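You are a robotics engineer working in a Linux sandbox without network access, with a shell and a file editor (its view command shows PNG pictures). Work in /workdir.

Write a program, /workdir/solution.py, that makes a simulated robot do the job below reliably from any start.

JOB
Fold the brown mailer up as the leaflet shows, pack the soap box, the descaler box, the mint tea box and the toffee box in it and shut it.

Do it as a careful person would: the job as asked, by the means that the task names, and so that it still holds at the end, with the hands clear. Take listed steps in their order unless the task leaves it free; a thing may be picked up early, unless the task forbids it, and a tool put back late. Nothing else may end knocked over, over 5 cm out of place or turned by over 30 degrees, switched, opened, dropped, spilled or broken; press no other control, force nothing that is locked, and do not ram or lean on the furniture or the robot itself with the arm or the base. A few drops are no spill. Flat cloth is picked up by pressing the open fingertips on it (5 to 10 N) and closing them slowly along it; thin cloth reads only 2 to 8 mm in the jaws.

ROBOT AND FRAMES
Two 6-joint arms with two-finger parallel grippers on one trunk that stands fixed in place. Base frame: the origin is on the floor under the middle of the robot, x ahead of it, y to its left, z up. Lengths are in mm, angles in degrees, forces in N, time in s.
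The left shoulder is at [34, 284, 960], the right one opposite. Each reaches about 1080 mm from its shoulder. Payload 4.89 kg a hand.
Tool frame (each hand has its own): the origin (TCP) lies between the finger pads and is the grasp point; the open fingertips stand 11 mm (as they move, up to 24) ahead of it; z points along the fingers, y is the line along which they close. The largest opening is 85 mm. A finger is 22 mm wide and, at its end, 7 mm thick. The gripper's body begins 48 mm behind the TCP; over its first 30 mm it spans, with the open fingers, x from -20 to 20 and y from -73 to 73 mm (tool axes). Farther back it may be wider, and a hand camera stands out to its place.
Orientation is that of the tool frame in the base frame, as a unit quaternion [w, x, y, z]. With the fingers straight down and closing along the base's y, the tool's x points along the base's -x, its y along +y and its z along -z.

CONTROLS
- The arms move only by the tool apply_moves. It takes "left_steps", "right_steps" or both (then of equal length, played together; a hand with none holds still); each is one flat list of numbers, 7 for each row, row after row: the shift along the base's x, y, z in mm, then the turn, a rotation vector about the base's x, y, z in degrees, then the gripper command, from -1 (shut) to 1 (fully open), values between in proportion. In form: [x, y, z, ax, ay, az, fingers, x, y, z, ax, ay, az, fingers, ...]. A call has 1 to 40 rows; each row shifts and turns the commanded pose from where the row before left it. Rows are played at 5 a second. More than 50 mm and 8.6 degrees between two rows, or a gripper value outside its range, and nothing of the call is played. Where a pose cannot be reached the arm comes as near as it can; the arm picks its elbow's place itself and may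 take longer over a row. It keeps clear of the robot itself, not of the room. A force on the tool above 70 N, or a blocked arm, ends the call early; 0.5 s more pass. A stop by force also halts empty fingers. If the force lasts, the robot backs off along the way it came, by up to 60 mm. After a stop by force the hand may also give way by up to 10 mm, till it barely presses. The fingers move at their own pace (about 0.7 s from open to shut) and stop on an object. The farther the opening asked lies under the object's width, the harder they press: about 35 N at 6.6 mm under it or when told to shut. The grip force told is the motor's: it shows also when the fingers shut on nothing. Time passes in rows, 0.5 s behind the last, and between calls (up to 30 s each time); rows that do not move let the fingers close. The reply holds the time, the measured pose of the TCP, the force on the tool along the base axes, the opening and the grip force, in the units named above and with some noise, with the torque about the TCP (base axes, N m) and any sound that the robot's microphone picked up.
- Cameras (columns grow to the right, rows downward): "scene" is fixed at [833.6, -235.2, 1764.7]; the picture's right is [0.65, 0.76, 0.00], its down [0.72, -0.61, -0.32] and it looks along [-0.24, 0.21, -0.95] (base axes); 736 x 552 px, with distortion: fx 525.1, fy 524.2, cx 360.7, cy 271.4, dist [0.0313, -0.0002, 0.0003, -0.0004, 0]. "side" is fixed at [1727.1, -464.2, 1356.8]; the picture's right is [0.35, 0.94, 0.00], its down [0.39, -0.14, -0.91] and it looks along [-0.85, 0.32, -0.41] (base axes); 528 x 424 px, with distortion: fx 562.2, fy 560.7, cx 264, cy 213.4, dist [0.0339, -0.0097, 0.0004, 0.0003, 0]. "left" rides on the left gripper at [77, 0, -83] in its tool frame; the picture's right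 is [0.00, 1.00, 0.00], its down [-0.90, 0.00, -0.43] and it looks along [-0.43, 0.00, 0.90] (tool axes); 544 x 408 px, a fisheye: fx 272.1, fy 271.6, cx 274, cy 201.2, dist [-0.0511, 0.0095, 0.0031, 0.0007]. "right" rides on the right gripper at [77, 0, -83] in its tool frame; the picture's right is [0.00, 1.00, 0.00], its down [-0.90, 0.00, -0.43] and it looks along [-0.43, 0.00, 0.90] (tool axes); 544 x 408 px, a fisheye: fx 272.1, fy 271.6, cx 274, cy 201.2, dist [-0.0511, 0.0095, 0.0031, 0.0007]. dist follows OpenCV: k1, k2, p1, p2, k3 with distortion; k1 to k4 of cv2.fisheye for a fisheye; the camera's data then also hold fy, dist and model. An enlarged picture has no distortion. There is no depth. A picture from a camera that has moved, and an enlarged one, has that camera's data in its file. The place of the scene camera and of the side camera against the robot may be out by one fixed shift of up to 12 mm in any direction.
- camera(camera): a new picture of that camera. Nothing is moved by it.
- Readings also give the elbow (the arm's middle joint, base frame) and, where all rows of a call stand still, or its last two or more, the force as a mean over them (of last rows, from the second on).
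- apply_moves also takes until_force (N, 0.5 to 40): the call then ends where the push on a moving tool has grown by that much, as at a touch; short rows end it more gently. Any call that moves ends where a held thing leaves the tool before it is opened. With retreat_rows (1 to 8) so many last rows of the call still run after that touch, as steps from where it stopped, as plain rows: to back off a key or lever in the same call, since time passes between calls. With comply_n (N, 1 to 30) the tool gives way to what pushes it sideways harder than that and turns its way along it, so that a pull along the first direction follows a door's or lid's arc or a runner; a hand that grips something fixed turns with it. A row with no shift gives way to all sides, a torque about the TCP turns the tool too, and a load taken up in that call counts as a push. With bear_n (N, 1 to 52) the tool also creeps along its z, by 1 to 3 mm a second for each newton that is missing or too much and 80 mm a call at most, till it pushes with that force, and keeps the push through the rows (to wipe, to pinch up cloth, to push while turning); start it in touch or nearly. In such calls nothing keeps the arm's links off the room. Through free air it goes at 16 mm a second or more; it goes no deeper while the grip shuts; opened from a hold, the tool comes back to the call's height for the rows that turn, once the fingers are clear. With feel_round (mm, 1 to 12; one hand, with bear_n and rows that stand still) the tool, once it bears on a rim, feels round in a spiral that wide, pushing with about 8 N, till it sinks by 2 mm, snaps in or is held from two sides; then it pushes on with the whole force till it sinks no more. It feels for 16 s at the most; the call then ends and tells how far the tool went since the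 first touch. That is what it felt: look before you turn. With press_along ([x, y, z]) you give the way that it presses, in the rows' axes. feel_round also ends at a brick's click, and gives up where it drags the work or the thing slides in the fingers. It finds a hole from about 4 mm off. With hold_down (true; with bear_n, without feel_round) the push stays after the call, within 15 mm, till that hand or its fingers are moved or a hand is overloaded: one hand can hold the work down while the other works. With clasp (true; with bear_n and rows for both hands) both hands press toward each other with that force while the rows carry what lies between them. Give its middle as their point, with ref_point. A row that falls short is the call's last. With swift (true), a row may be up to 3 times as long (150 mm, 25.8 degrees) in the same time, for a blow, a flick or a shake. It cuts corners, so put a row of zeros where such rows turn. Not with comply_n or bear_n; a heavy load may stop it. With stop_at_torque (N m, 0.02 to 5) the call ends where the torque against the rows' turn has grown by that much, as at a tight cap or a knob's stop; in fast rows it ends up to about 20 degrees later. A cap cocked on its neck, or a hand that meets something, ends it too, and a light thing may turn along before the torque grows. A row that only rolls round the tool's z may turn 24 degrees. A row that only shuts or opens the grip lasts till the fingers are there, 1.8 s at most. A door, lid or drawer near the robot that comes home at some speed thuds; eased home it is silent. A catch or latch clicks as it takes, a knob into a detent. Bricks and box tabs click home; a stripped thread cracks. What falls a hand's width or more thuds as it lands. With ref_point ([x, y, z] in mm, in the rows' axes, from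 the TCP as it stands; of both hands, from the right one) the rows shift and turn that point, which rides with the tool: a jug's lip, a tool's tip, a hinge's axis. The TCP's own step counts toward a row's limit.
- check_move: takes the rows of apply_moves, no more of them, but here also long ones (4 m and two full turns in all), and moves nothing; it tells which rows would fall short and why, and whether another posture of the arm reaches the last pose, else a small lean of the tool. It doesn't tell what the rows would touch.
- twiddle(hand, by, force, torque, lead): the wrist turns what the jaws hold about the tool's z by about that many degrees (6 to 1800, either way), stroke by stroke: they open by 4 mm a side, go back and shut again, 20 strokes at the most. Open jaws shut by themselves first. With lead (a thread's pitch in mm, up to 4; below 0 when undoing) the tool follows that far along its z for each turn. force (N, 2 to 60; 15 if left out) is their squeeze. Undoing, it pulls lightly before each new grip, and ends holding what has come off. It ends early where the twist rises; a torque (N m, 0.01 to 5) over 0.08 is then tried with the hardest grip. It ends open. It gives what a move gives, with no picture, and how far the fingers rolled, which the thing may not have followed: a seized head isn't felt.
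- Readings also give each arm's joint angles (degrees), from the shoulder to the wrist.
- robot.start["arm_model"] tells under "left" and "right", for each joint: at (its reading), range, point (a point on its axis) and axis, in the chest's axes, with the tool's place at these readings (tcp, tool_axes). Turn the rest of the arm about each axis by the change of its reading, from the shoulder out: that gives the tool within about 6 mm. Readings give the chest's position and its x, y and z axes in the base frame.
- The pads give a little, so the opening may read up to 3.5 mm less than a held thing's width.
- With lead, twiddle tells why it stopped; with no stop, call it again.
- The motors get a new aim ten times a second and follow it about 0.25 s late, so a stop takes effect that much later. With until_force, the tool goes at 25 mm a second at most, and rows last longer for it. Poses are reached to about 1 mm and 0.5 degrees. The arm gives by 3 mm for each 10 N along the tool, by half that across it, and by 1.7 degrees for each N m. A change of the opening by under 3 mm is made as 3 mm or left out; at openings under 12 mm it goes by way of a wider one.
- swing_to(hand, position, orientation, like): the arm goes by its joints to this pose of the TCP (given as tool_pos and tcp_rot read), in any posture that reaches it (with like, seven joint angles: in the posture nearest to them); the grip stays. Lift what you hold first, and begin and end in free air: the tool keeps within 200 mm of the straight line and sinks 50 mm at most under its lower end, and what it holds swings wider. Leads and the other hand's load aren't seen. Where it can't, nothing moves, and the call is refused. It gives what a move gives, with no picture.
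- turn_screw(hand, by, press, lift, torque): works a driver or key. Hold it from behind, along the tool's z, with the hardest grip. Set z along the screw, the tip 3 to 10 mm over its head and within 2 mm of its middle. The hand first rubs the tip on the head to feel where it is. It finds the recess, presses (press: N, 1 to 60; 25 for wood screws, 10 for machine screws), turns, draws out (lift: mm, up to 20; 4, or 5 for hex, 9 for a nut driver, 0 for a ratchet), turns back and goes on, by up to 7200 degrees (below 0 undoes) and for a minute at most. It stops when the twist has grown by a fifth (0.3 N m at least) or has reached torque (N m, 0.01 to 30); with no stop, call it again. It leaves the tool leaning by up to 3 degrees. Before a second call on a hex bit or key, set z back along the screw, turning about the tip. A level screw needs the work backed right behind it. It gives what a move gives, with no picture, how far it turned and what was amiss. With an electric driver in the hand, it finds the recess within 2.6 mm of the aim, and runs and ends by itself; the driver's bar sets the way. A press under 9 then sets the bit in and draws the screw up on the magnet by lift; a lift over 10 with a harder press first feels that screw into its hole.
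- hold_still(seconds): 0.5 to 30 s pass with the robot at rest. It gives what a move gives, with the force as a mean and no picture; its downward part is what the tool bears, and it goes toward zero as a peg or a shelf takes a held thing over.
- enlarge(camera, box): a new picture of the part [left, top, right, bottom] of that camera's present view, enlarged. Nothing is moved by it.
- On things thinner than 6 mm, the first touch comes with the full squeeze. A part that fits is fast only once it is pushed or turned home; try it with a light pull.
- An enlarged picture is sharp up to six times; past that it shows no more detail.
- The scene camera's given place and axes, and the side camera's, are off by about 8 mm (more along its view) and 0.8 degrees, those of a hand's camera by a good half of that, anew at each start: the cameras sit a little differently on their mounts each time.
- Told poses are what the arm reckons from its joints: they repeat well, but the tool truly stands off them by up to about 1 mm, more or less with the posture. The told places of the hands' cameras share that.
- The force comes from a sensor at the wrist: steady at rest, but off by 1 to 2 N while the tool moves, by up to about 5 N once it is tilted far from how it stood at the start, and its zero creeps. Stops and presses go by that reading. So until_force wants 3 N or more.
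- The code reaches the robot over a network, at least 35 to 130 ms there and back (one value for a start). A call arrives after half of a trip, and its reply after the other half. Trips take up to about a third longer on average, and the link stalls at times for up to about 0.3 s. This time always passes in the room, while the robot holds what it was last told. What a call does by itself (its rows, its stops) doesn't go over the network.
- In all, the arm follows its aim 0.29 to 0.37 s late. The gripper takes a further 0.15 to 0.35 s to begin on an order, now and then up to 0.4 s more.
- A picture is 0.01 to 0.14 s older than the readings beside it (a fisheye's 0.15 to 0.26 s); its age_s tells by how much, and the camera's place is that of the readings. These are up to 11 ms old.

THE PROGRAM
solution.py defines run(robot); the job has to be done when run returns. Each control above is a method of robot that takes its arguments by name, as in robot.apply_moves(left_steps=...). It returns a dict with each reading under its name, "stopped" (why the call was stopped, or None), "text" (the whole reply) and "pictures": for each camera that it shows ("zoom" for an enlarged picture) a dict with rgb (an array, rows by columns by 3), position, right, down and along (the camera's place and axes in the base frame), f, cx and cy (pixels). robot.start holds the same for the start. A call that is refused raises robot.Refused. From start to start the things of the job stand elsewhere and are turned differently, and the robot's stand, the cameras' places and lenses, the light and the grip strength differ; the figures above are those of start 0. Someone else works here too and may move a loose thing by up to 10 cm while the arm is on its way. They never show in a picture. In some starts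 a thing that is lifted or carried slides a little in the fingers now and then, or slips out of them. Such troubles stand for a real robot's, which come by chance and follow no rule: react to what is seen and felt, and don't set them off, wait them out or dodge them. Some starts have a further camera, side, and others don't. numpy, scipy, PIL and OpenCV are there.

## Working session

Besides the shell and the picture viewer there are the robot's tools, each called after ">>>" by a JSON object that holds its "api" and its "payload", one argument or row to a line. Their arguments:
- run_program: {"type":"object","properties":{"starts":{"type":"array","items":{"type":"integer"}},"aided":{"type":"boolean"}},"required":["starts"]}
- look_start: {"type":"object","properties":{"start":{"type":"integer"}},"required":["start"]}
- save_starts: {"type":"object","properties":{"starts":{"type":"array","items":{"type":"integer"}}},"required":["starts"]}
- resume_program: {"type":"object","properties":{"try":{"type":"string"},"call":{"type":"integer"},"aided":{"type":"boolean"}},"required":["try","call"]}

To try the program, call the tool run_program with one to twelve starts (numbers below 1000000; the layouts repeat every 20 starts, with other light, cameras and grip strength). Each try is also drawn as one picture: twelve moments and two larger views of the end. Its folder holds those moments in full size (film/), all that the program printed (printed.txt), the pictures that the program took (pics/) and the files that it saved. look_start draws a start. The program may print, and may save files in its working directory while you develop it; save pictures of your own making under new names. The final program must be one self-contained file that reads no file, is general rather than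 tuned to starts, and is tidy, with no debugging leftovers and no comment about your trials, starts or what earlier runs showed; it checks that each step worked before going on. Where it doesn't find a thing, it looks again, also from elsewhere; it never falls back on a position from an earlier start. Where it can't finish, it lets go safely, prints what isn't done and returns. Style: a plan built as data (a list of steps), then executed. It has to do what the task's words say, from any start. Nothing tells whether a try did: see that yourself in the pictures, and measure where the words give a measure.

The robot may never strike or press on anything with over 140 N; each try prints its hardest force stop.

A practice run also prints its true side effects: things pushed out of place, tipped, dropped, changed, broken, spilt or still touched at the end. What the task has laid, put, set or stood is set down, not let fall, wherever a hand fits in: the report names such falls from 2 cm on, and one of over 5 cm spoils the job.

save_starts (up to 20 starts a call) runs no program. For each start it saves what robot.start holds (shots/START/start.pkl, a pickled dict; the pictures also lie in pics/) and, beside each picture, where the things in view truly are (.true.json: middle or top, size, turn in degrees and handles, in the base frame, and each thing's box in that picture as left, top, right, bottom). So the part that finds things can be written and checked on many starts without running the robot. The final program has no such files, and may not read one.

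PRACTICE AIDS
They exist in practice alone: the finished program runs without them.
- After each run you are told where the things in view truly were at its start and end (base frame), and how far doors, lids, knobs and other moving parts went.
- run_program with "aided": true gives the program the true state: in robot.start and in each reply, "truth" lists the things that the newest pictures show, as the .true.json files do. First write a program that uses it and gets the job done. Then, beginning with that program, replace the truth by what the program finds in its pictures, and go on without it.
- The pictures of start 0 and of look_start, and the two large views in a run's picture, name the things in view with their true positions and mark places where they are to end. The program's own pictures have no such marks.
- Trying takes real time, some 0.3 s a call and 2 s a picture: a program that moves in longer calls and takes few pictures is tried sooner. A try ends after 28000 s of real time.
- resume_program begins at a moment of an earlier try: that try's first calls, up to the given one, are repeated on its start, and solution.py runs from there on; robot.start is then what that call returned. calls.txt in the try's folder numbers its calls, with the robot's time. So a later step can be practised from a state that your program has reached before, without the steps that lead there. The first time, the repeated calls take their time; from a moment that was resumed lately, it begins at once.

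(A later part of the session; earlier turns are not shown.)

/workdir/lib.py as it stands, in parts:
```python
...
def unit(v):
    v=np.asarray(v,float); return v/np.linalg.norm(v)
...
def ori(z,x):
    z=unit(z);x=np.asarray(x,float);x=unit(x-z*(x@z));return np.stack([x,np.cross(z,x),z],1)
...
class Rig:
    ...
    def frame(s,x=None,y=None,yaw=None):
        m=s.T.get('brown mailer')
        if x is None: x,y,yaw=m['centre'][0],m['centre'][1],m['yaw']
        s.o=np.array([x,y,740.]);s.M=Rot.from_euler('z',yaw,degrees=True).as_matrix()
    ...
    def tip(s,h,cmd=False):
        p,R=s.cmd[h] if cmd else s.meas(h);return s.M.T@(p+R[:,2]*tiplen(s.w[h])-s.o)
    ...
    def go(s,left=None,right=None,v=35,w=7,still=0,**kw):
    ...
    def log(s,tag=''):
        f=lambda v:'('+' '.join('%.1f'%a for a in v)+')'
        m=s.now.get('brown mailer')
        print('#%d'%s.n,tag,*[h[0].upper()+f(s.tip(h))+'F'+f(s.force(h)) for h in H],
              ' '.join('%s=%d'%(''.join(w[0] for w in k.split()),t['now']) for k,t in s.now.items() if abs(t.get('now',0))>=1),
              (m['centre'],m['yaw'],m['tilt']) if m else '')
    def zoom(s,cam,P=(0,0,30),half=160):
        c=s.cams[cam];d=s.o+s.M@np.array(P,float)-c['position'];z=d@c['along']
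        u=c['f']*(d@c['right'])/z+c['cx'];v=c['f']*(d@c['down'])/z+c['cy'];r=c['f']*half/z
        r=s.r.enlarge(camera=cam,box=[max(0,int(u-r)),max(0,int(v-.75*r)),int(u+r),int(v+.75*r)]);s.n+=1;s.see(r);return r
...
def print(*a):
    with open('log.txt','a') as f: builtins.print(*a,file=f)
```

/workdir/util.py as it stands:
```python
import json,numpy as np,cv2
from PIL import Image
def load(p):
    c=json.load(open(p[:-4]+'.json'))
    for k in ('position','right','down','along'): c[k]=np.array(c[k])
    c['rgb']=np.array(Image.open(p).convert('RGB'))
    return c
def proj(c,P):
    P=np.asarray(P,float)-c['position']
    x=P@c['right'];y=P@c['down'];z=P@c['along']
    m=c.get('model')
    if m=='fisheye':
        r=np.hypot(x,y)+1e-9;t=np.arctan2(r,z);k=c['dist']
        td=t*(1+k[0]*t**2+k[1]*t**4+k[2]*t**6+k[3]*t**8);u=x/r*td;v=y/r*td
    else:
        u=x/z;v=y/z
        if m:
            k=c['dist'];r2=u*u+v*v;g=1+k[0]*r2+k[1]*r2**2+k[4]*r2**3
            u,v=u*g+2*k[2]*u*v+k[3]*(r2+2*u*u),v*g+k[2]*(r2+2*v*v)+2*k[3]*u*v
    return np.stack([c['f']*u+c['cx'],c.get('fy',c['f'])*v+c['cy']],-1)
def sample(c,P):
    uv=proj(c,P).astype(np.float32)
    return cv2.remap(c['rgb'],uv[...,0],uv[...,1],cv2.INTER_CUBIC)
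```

```bash
cd /workdir; for d in $(ls -d runs/* | tail -2); do echo $d; cat $d/log.txt | sed 's/L([^R]*R(/R(/'; ls $d/pics | grep zoom.png; done; ls runs/007_start15/pics/*zoom.png; grep -E "right_t|right_j|STOP" runs/007_start15/log.txt
```

```text
runs/007_start16
#1 above R(40.5 -134.0 0.5)F(0.5 -0.3 0.9)  ([628.0, -80.0, 741.0], -2.0, 0)
#2 hold R(39.9 -134.2 1.3)F(0.5 -0.5 0.6)  ([628.0, -80.0, 741.0], -2.0, 0)
#3 edge R(40.2 -130.8 0.1)F(1.6 -13.8 2.4)  ([628.0, -80.0, 741.0], -2.0, 0)
#4 lift R(40.9 -112.4 44.1)F(2.0 -10.2 4.7) fw=46 ([629.0, -79.0, 741.0], -2.0, 0)
#5 free R(40.5 -135.6 3.5)F(-0.3 0.4 0.5) fw=18 ([629.0, -79.0, 741.0], -2.0, 0)
#6 up R(40.4 -62.2 41.6)F(0.9 -5.4 -0.8) fw=102 ([629.0, -79.0, 742.0], -1.0, 0)
#7 a130 R(40.7 -42.4 39.6)F(0.1 -4.2 1.6) fw=127 ([629.0, -79.0, 741.0], -1.0, 0)
[-0.03, -4.23, 1.55]
#8   free R(40.3 -120.8 40.0)F(-0.1 0.4 0.3) fw=65 ([629.0, -79.0, 741.0], -1.0, 0)
#9 a130 R(40.3 -41.4 39.2)F(0.1 -3.7 1.2) fw=128 ([629.0, -79.0, 741.0], -1.0, 0)
[0.26, -3.79, 0.85]
#10   free R(40.1 -120.7 40.6)F(0.6 0.0 0.3) fw=69 ([629.0, -79.0, 741.0], -1.0, 0)
#11 a130 R(40.5 -41.2 40.1)F(1.7 -1.6 2.5) fw=128 ([629.0, -79.0, 741.0], -1.0, 0)
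[1.06, -2.61, 1.8]
#12   free R(40.1 -120.5 40.5)F(0.4 0.4 0.4) fw=71 ([629.0, -79.0, 741.0], -1.0, 0)
#13 a130 R(40.5 -41.6 40.0)F(-0.1 -3.7 0.4) fw=127 ([629.0, -79.0, 741.0], -1.0, 0)
[-0.1, -3.47, 0.75]
#14 held R(40.7 -41.6 40.1)F(0.2 -3.4 0.6) fw=127 ([630.0, -79.0, 741.0], -1.0, 0)
#15 held R(40.8 -41.6 40.1)F(0.7 -3.4 0.8) fw=127 ([630.0, -79.0, 741.0], -1.0, 0)
#16 held R(40.8 -41.6 40.1)F(0.9 -3.1 0.5) fw=127 ([630.0, -79.0, 741.0], -1.0, 0)
#17   free R(40.2 -120.3 40.8)F(0.1 0.7 -0.1) fw=75 ([630.0, -79.0, 741.0], -1.0, 0)
#18 rest R(40.3 -120.4 40.0)F(-0.2 0.1 0.0) fw=75 ([630.0, -80.0, 741.0], -1.0, 0)
#19 rest R(40.3 -120.4 40.0)F(-0.2 0.1 0.1) fw=75 ([630.0, -80.0, 741.0], -1.0, 0)
runs/007_start9
#1 above R(39.7 -134.3 -0.0)F(0.5 0.4 0.6)  ([675.0, -65.0, 741.0], -20.0, 0)
#2 hold R(39.3 -134.3 0.8)F(0.3 0.5 0.2)  ([675.0, -66.0, 741.0], -20.0, 0)
#3 edge R(39.2 -130.6 0.1)F(0.2 -12.8 5.9)  ([676.0, -65.0, 741.0], -20.0, 0)
#4 lift R(40.1 -113.0 42.8)F(1.0 -12.1 6.4) fw=43 ([677.0, -65.0, 741.0], -20.0, 0)
#5 free R(39.9 -135.0 3.2)F(0.1 0.5 0.6) fw=17 ([677.0, -65.0, 741.0], -20.0, 0)
#6 up R(39.6 -62.2 40.2)F(0.6 -4.5 -1.2) fw=99 ([678.0, -64.0, 742.0], -20.0, 0)
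#7 a165 R(39.8 -29.1 21.0)F(-2.7 -11.6 15.4) fw=154 rfe=-51 lfe=-51 ([679.0, -64.0, 741.0], -19.0, 0)
[-11.15, -15.0, 23.32]
#8   free R(39.8 -120.4 39.9)F(0.1 0.6 0.0) fw=78 rfe=-28 lfe=-28 ([679.0, -64.0, 741.0], -19.0, 0)
#11 ear0 R(133.9 -76.0 23.2)F(-0.7 -1.9 1.7) rfe=1 fw=79 ([679.0, -64.0, 741.0], -19.0, 0)
#12   free R(117.7 -98.7 18.5)F(-0.3 -1.0 1.0) rfe=-11 fw=78 ([679.0, -64.0, 741.0], -19.0, 0)
#13 ear90 R(106.8 -25.6 33.7)F(0.8 -1.8 1.6) rfe=92 fw=85 ([679.0, -64.0, 741.0], -19.0, 0)
#14   free R(117.7 -98.8 18.7)F(-0.7 -1.3 0.9) rfe=45 fw=78 ([679.0, -64.0, 741.0], -19.0, 0)
#15 ear140 R(71.3 -30.7 32.2)F(0.3 -0.4 0.4) rfe=149 fw=78 ([679.0, -64.0, 741.0], -19.0, 0)
#16   free R(117.5 -99.0 19.0)F(-0.8 -0.8 1.1) rfe=76 fw=78 ([679.0, -64.0, 741.0], -19.0, 0)
012_zoom.png
runs/007_start15/pics/002_zoom.png
runs/007_start15/pics/003_zoom.png
runs/007_start15/pics/005_zoom.png
runs/007_start15/pics/008_zoom.png
runs/007_start15/pics/009_zoom.png
runs/007_start15/pics/011_zoom.png
runs/007_start15/pics/012_zoom.png
right_tool_pos: [699.1, -199.4, 1093.7]
right_tcp_rot: [0.02, 0.245, 0.969, -0.006]
right_joint angles: [8.2, 22.8, 0.0, 70.0, 94.7, 91.5, 36.5]
right_tool_pos: [700.0, -199.8, 1080.6]
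right_tcp_rot: [0.019, 0.245, 0.969, -0.006]
right_joint angles: [8.1, 23.1, 0.0, 71.6, 96.5, 91.5, 36.5]
right_tool_pos: [700.1, -199.8, 1093.6]
right_tcp_rot: [0.009, -0.512, 0.859, -0.018]
right_joint angles: [8.1, 22.9, 0.0, 69.9, 94.7, 91.4, -53.5]
right_tool_pos: [700.0, -199.7, 1093.6]
right_tcp_rot: [0.005, 0.962, -0.271, 0.021]
right_joint angles: [8.1, 22.8, 0.0, 70.1, 94.9, 91.5, -140.5]
```

```bash
cd /workdir
python3 - <<'E'
from util import *
from scipy.spatial.transform import Rotation as Rot
def view(f,p,q,ax,S,a,z0,z1):
    R=Rot.from_quat([*q[1:],q[0]]).as_matrix();c=load(f'runs/007_start15/pics/{f}_zoom.png')
    X,Z=np.meshgrid(np.arange(-a,a,1/S),np.arange(z0,z1,1/S))
    o=sample(c,np.array(p)+X[...,None]*R[:,ax]+Z[...,None]*R[:,2]);o=(255*(o/255)**.6).astype(np.uint8)
    st=20 if S>2 else 50
    for x in range(-a//st*st,a,st): cv2.line(o,(int((x+a)*S),0),(int((x+a)*S),8),(255,0,0));cv2.putText(o,str(x),(int((x+a)*S)-10,20),0,.35,(255,0,0))
    for z in range(z0//st*st,z1,st): cv2.line(o,(0,int((z-z0)*S)),(8,int((z-z0)*S)),(255,0,0));cv2.putText(o,str(z),(10,int((z-z0)*S)+4),0,.35,(255,0,0))
    return o
A=view('002',[699.1, -199.4, 1093.7],[0.02, 0.245, 0.969, -0.006],1,2.5,90,-190,50)
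B=view('005',[700.0, -199.8, 1080.6],[0.019, 0.245, 0.969, -0.006],1,2.5,90,-190,50)
C=view('008',[700.1, -199.8, 1093.6],[0.009, -0.512, 0.859, -0.018],0,2.5,120,-190,50)
D=view('009',[700.1, -199.8, 1093.6],[0.009, -0.512, 0.859, -0.018],0,1.25,300,-350,50)
E=view('012',[700.0, -199.7, 1093.6],[0.005, 0.962, -0.271, 0.021],1,1.25,300,-350,50)
Image.fromarray(np.vstack([np.hstack([A,B,C]),np.hstack([D,E])])).save('mine/grip.png')
E
```

```text
(no output)
```

View /workdir/mine/grip.png

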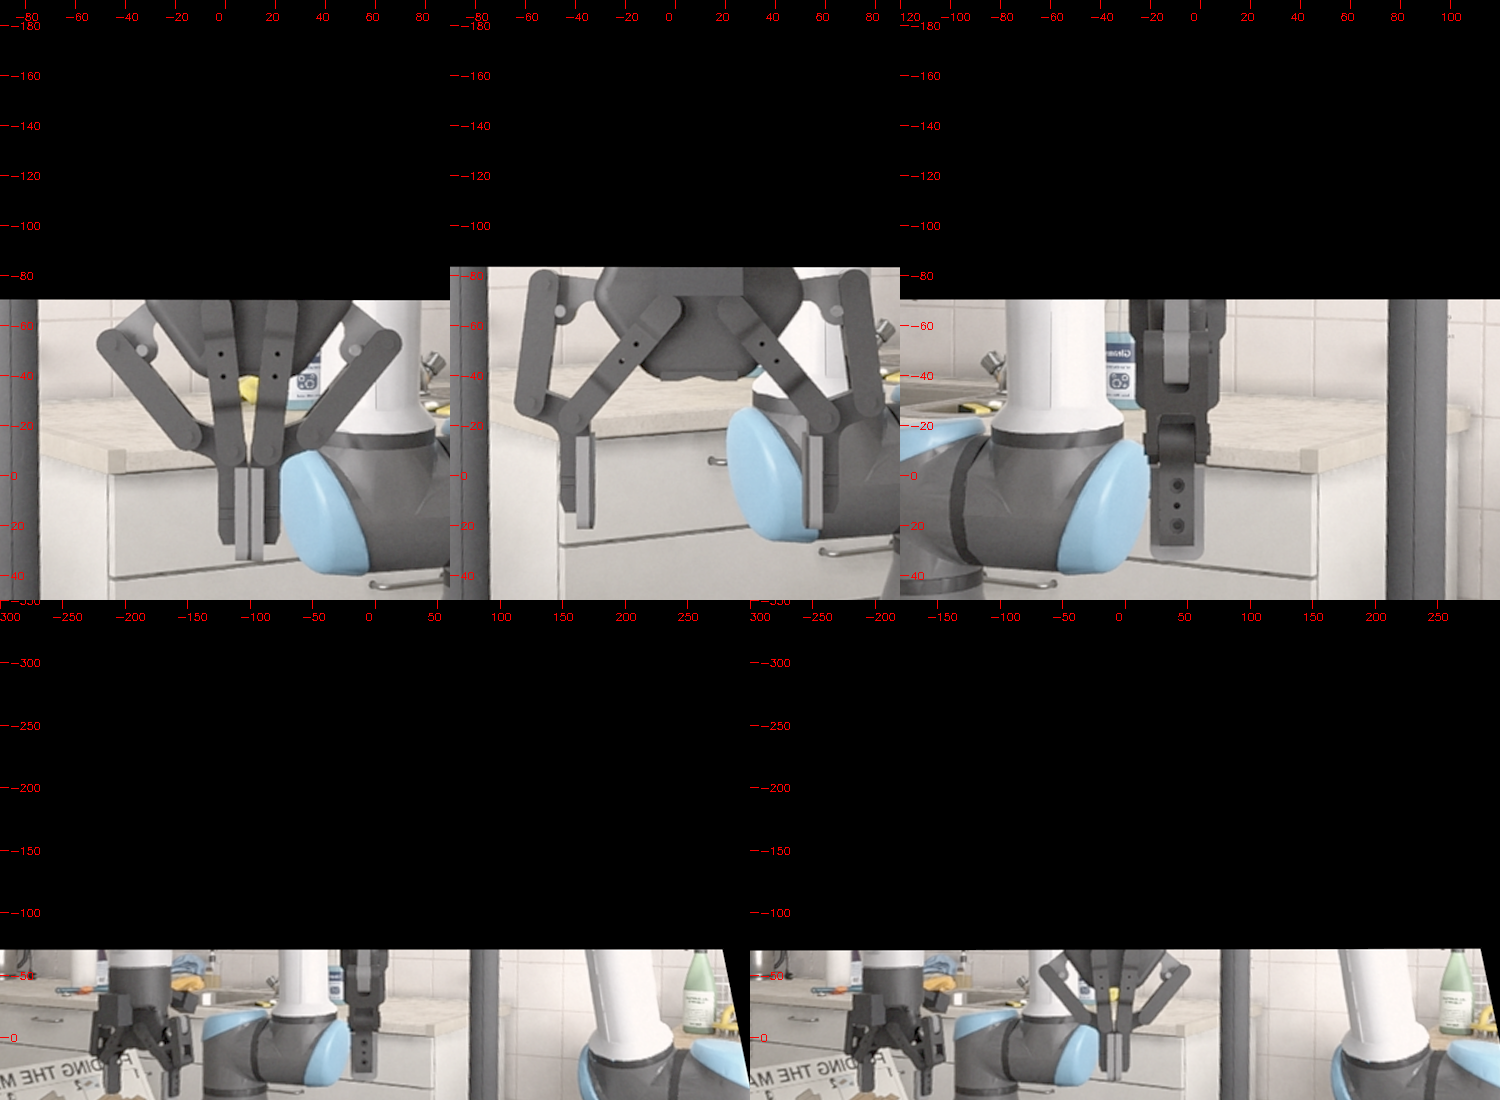

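```bash
cd /workdir
cat >> util.py <<'E'
def ray(c,uv):
    uv=np.asarray(uv,float).reshape(-1,1,2);K=np.array([[c['f'],0,c['cx']],[0,c.get('fy',c['f']),c['cy']],[0,0,1]]);m=c.get('model')
    n=cv2.fisheye.undistortPoints(uv,K,np.array(c['dist'])) if m=='fisheye' else cv2.undistortPoints(uv,K,np.array(c['dist']) if m else None)
    n=n.reshape(-1,2);return n[:,:1]*c['right']+n[:,1:]*c['down']+c['along']
def onz(c,uv,z=740):
    d=ray(c,uv);return c['position']+d*((z-c['position'][2])/d[:,2:])
E
python3 -c "
from util import *
print(onz(load('shots/16/pics/000_scene.png'),[(10,342),(490,552),(718,175),(243,2)]).round())
print(onz(load('shots/0/pics/000_scene.png'),[(174,217),(440,551),(710,310),(417,43)]).round())
print(onz(load('shots/4/pics/000_scene.png'),[(93,315),(545,475),(635,127),(236,4)]).round())"
```

```text
[[ 212. -265.  740.]
 [ 931. -240.  740.]
 [1063.  423.  740.]
 [ 219.  420.  740.]]
[[ 222. -235.  740.]
 [1050. -239.  740.]
 [1083.  463.  740.]
 [ 220.  465.  740.]]
[[ 256. -201.  740.]
 [1111. -197.  740.]
 [1110.  497.  740.]
 [ 254.  498.  740.]]
```

```bash
cd /workdir; cat > exp.py <<'E'
def run(robot):
    g=Rig(robot);g.cams=robot.start['pictures'];g.frame()
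    A=g.o[0]>660
    g.frame(800,-200 if A else -238,0)
    if A: R=ori([0,0,-1],[-1,0,0]);D=((3,7),(9,13),(16,15),(25,19),(35,23),(45,28),(60,40),(85,62))
    else:
        c=g.cams['side'];P=np.array([-100,30,40]);d=unit(c['position']-(g.o+P+[0,0,100]))
        z=unit(np.array([0,0,-1.])+d*d[2]);side=np.cross(z,d)
        for x in (-d,side):
            g.go(right=[(P,ori(z,x),0)],v=45,w=8);print(g.last['right_tool_pos'],g.last['right_tcp_rot'])
            g.zoom('side',P-z*170,260)
        R=ori([0,0,-1],[0,-1,0]);D=((3,11),(35,11),(45,13),(60,18),(90,20),(110,60),(130,60))
    y0=0
    g.go(right=[((0,-30,60),R,0)],v=45,w=8)
    for i,(d,h) in enumerate(D):
        y=y0-h-(18 if i==0 else 9 if d<100 else 22)
        g.go(right=[((0,y,g.tip('right',1)[2]),),((0,y,-d),)])
        g.go(right=[((0,y0+5,-d),)],v=3,until_force=3);t=g.tip('right');print(d,t.round(1))
        if i==0:y0=t[1]+h
    g.go(right=[(t+[0,-30,0],)])
E
cat lib.py exp.py > solution.py
```

```text
(no output)
```

>>> {"api": "run_program", "payload": {
  "starts": [4,0],
  "aided": true
}}

```text
start 4: the program ran to its end; ended at 28 s after 18 calls; force stops 0; side effects: none; picture: runs/008_start4/film.png
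truly, at the start (base frame, mm): brown mailer middle [694.0, -76.0, 741.0], turned 14.0 degrees; soap box middle [371.0, -41.0, 749.0], turned -128.0 degrees; brown mailer inside top [693.0, -72.0, 743.0], turned 14.0 degrees; descaler box middle [467.0, 12.0, 748.0], turned -18.0 degrees; mint tea box middle [889.0, 86.0, 749.0], turned -73.0 degrees; toffee box middle [986.0, 129.0, 748.0], turned -45.0 degrees; leaflet middle [645.0, 394.0, 873.0], turned -2.0 degrees; brown mailer tuck flap middle [631.0, 178.0, 741.0], turned to -0.0 degrees (shut 90.0, open 0.0); brown mailer right lid wing middle [758.0, 124.0, 741.0], turned to 0.0 degrees (shut 90.0, open 0.0); brown mailer lid middle [651.0, 97.0, 741.0], turned to -0.0 degrees (shut 90.0, open 0.0); brown mailer left front ear middle [598.0, -190.0, 741.0], turned to -0.0 degrees (shut 90.0, open 0.0); brown mailer left lid wing middle [545.0, 71.0, 741.0], turned to 0.0 degrees (shut 90.0, open 0.0); brown mailer front wall middle [716.0, -162.0, 741.0], turned to 0.0 degrees (shut 90.0, open 0.0); brown mailer left outer wall middle [569.0, -107.0, 741.0], turned to -0.0 degrees (shut 90.0, open 0.0); brown mailer left wall top middle [536.0, -115.0, 741.0], turned to 0.0 degrees (shut 90.0, open 0.0); brown mailer left inner wall middle [504.0, -123.0, 741.0], turned to 0.0 degrees (shut 90.0, open 0.0)
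truly, at the end (base frame, mm): brown mailer middle [694.0, -76.0, 741.0], turned 14.0 degrees; soap box middle [371.0, -41.0, 749.0], turned -128.0 degrees; brown mailer inside top [693.0, -72.0, 743.0], turned 14.0 degrees; descaler box middle [467.0, 12.0, 748.0], turned -18.0 degrees; mint tea box middle [889.0, 86.0, 749.0], turned -73.0 degrees; toffee box middle [986.0, 129.0, 748.0], turned -45.0 degrees; brown mailer front wall middle [716.0, -162.0, 741.0], turned to 0.0 degrees (shut 90.0, open 0.0); brown mailer right front ear middle [833.0, -132.0, 741.0], turned to -0.0 degrees (shut 90.0, open 0.0); brown mailer left front ear middle [598.0, -190.0, 741.0], turned to -0.0 degrees (shut 90.0, open 0.0); leaflet middle [645.0, 394.0, 873.0], turned -2.0 degrees; brown mailer right outer wall middle [819.0, -44.0, 741.0], turned to -0.0 degrees (shut 90.0, open 0.0); brown mailer right wall top middle [852.0, -36.0, 741.0], turned to 0.0 degrees (shut 90.0, open 0.0); brown mailer right inner wall middle [885.0, -28.0, 741.0], turned to 0.0 degrees (shut 90.0, open 0.0); brown mailer left outer wall middle [569.0, -107.0, 741.0], turned to -0.0 degrees (shut 90.0, open 0.0); brown mailer tuck flap middle [631.0, 178.0, 741.0], turned to -0.0 degrees (shut 90.0, open 0.0); brown mailer left wall top middle [536.0, -115.0, 741.0], turned to 0.0 degrees (shut 90.0, open 0.0)
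truly, parts that move: brown mailer tuck flap turns from 90 (shut) to 0 (open) degrees: -0 at the start, -0 to -0 on the way, -0 at the end; brown mailer right lid wing turns from 90 (shut) to 0 (open) degrees: 0 at the start, 0 to 0 on the way, 0 at the end; brown mailer lid turns from 90 (shut) to 0 (open) degrees: -0 at the start, -0 to -0 on the way, -0 at the end; brown mailer left front ear turns from 90 (shut) to 0 (open) degrees: -0 at the start, -0 to -0 on the way, -0 at the end; brown mailer left lid wing turns from 90 (shut) to 0 (open) degrees: 0 at the start, 0 to 0 on the way, 0 at the end; brown mailer front wall turns from 90 (shut) to 0 (open) degrees: 0 at the start, 0 to 0 on the way, 0 at the end; brown mailer left outer wall turns from 90 (shut) to 0 (open) degrees: -0 at the start, -0 to -0 on the way, -0 at the end; brown mailer left wall top turns from 90 (shut) to 0 (open) degrees: 0 at the start, 0 to 0 on the way, 0 at the end

start 0: the program ran to its end; ended at 31 s after 20 calls; force stops 0; side effects: none; picture: runs/008_start0/film.png
truly, at the start (base frame, mm): brown mailer middle [632.0, -95.0, 741.0], turned -5.0 degrees; soap box middle [433.0, 116.0, 749.0], turned 87.0 degrees; brown mailer inside top [632.0, -91.0, 743.0], turned -5.0 degrees; descaler box middle [303.0, 104.0, 748.0], turned 34.0 degrees; mint tea box middle [987.0, -96.0, 749.0], turned 14.0 degrees; toffee box middle [829.0, 18.0, 748.0], turned -130.0 degrees; leaflet middle [562.0, 314.0, 873.0], turned 5.0 degrees; brown mailer tuck flap middle [657.0, 166.0, 741.0], turned to -0.0 degrees (shut 90.0, open 0.0); brown mailer left lid wing middle [540.0, 93.0, 741.0], turned to 0.0 degrees (shut 90.0, open 0.0); brown mailer front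 wall middle [623.0, -184.0, 741.0], turned to 0.0 degrees (shut 90.0, open 0.0); brown mailer right front ear middle [744.0, -194.0, 741.0], turned to -0.0 degrees (shut 90.0, open 0.0); brown mailer lid middle [649.0, 82.0, 741.0], turned to -0.0 degrees (shut 90.0, open 0.0); brown mailer left front ear middle [503.0, -171.0, 741.0], turned to -0.0 degrees (shut 90.0, open 0.0); brown mailer left back ear middle [519.0, 4.0, 741.0], turned to 0.0 degrees (shut 90.0, open 0.0); brown mailer back wall middle [640.0, -6.0, 741.0], turned to -0.0 degrees (shut 90.0, open 0.0); brown mailer right outer wall middle [760.0, -107.0, 741.0], turned to -0.0 degrees (shut 90.0, open 0.0)
truly, at the end (base frame, mm): brown mailer middle [632.0, -95.0, 741.0], turned -5.0 degrees; soap box middle [433.0, 116.0, 749.0], turned 87.0 degrees; brown mailer inside top [632.0, -91.0, 743.0], turned -5.0 degrees; descaler box middle [303.0, 104.0, 748.0], turned 34.0 degrees; mint tea box middle [987.0, -96.0, 749.0], turned 14.0 degrees; toffee box middle [829.0, 18.0, 748.0], turned -130.0 degrees; brown mailer right front ear middle [744.0, -194.0, 741.0], turned to -0.0 degrees (shut 90.0, open 0.0); leaflet middle [562.0, 314.0, 873.0], turned 5.0 degrees; brown mailer right inner wall middle [827.0, -114.0, 741.0], turned to 0.0 degrees (shut 90.0, open 0.0); brown mailer right wall top middle [794.0, -111.0, 741.0], turned to 0.0 degrees (shut 90.0, open 0.0); brown mailer right outer wall middle [760.0, -107.0, 741.0], turned to -0.0 degrees (shut 90.0, open 0.0); brown mailer front wall middle [623.0, -184.0, 741.0], turned to 0.0 degrees (shut 90.0, open 0.0); brown mailer tuck flap middle [657.0, 166.0, 741.0], turned to -0.0 degrees (shut 90.0, open 0.0); brown mailer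 left lid wing middle [540.0, 93.0, 741.0], turned to 0.0 degrees (shut 90.0, open 0.0); brown mailer lid middle [649.0, 82.0, 741.0], turned to -0.0 degrees (shut 90.0, open 0.0); brown mailer left back ear middle [519.0, 4.0, 741.0], turned to 0.0 degrees (shut 90.0, open 0.0)
truly, parts that move: brown mailer tuck flap turns from 90 (shut) to 0 (open) degrees: -0 at the start, -0 to -0 on the way, -0 at the end; brown mailer left lid wing turns from 90 (shut) to 0 (open) degrees: 0 at the start, 0 to 0 on the way, 0 at the end; brown mailer front wall turns from 90 (shut) to 0 (open) degrees: 0 at the start, 0 to 0 on the way, 0 at the end; brown mailer right front ear turns from 90 (shut) to 0 (open) degrees: -0 at the start, -0 to -0 on the way, -0 at the end; brown mailer lid turns from 90 (shut) to 0 (open) degrees: -0 at the start, -0 to -0 on the way, -0 at the end; brown mailer left front ear turns from 90 (shut) to 0 (open) degrees: -0 at the start, -0 to -0 on the way, -0 at the end; brown mailer left back ear turns from 90 (shut) to 0 (open) degrees: 0 at the start, 0 to 0 on the way, 0 at the end; brown mailer back wall turns from 90 (shut) to 0 (open) degrees: -0 at the start, -0 to -0 on the way, -0 at the end
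```

```bash
cd /workdir; for d in $(ls -d runs/* | tail -2); do echo $d; grep -v STOP $d/log.txt; ls $d/pics | grep zoom.png; done; python3 - <<'E'
from util import *
import glob
from scipy.spatial.transform import Rotation as Rot
d=sorted(glob.glob('runs/*_start0'))[-1]
L=open(d+'/log.txt').read().split('\n');F=sorted(glob.glob(d+'/pics/*zoom.png'))
def view(f,p,q,ax,S,a,z0,z1):
    R=Rot.from_quat([*q[1:],q[0]]).as_matrix();c=load(f)
    X,Z=np.meshgrid(np.arange(-a,a,1/S),np.arange(z0,z1,1/S))
    o=sample(c,np.array(p)+X[...,None]*R[:,ax]+Z[...,None]*R[:,2]);o=(255*(o/255)**.6).astype(np.uint8)
    st=20
    for x in range(-a//st*st,a,st): cv2.line(o,(int((x+a)*S),0),(int((x+a)*S),8),(255,0,0));cv2.putText(o,str(x),(int((x+a)*S)-10,20),0,.3,(255,0,0))
    for z in range(z0//st*st,z1,st): cv2.line(o,(0,int((z-z0)*S)),(8,int((z-z0)*S)),(255,0,0));cv2.putText(o,str(z),(10,int((z-z0)*S)+4),0,.35,(255,0,0))
    return o
Image.fromarray(np.hstack([view(F[i],*eval(L[i].replace('] [','],[')),1-i,2,160,-320,50) for i in (0,1)])).save('mine/grip.png')
E
```

```text
runs/008_start0
[690.0, -206.3, 802.9] [0.207, 0.12, 0.971, -0.026]
[690.6, -205.5, 802.2] [0.13, -0.603, 0.77, -0.164]
3 [  0.  -22.9  -3.2]
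35 [  0.1 -22.9 -34.4]
45 [ -0.  -26.  -45.6]
60 [  0.3 -27.7 -59.7]
90 [ -0.6 -30.7 -89.8]
110 [   0.3  -64.4 -110.7]
130 [ 1.00e-01 -6.46e+01 -1.30e+02]
002_zoom.png
005_zoom.png
runs/008_start4
3 [-0.2 -5.9 -3. ]
9 [  0.5 -11.4  -8.7]
16 [ -0.4 -12.1 -15.9]
25 [ -0.2 -12.4 -24.7]
35 [  0.3 -13.2 -35.3]
45 [  0.5 -24.9 -44.3]
60 [ -0.7 -40.  -60.2]
85 [  0.3 -60.3 -85.4]
```

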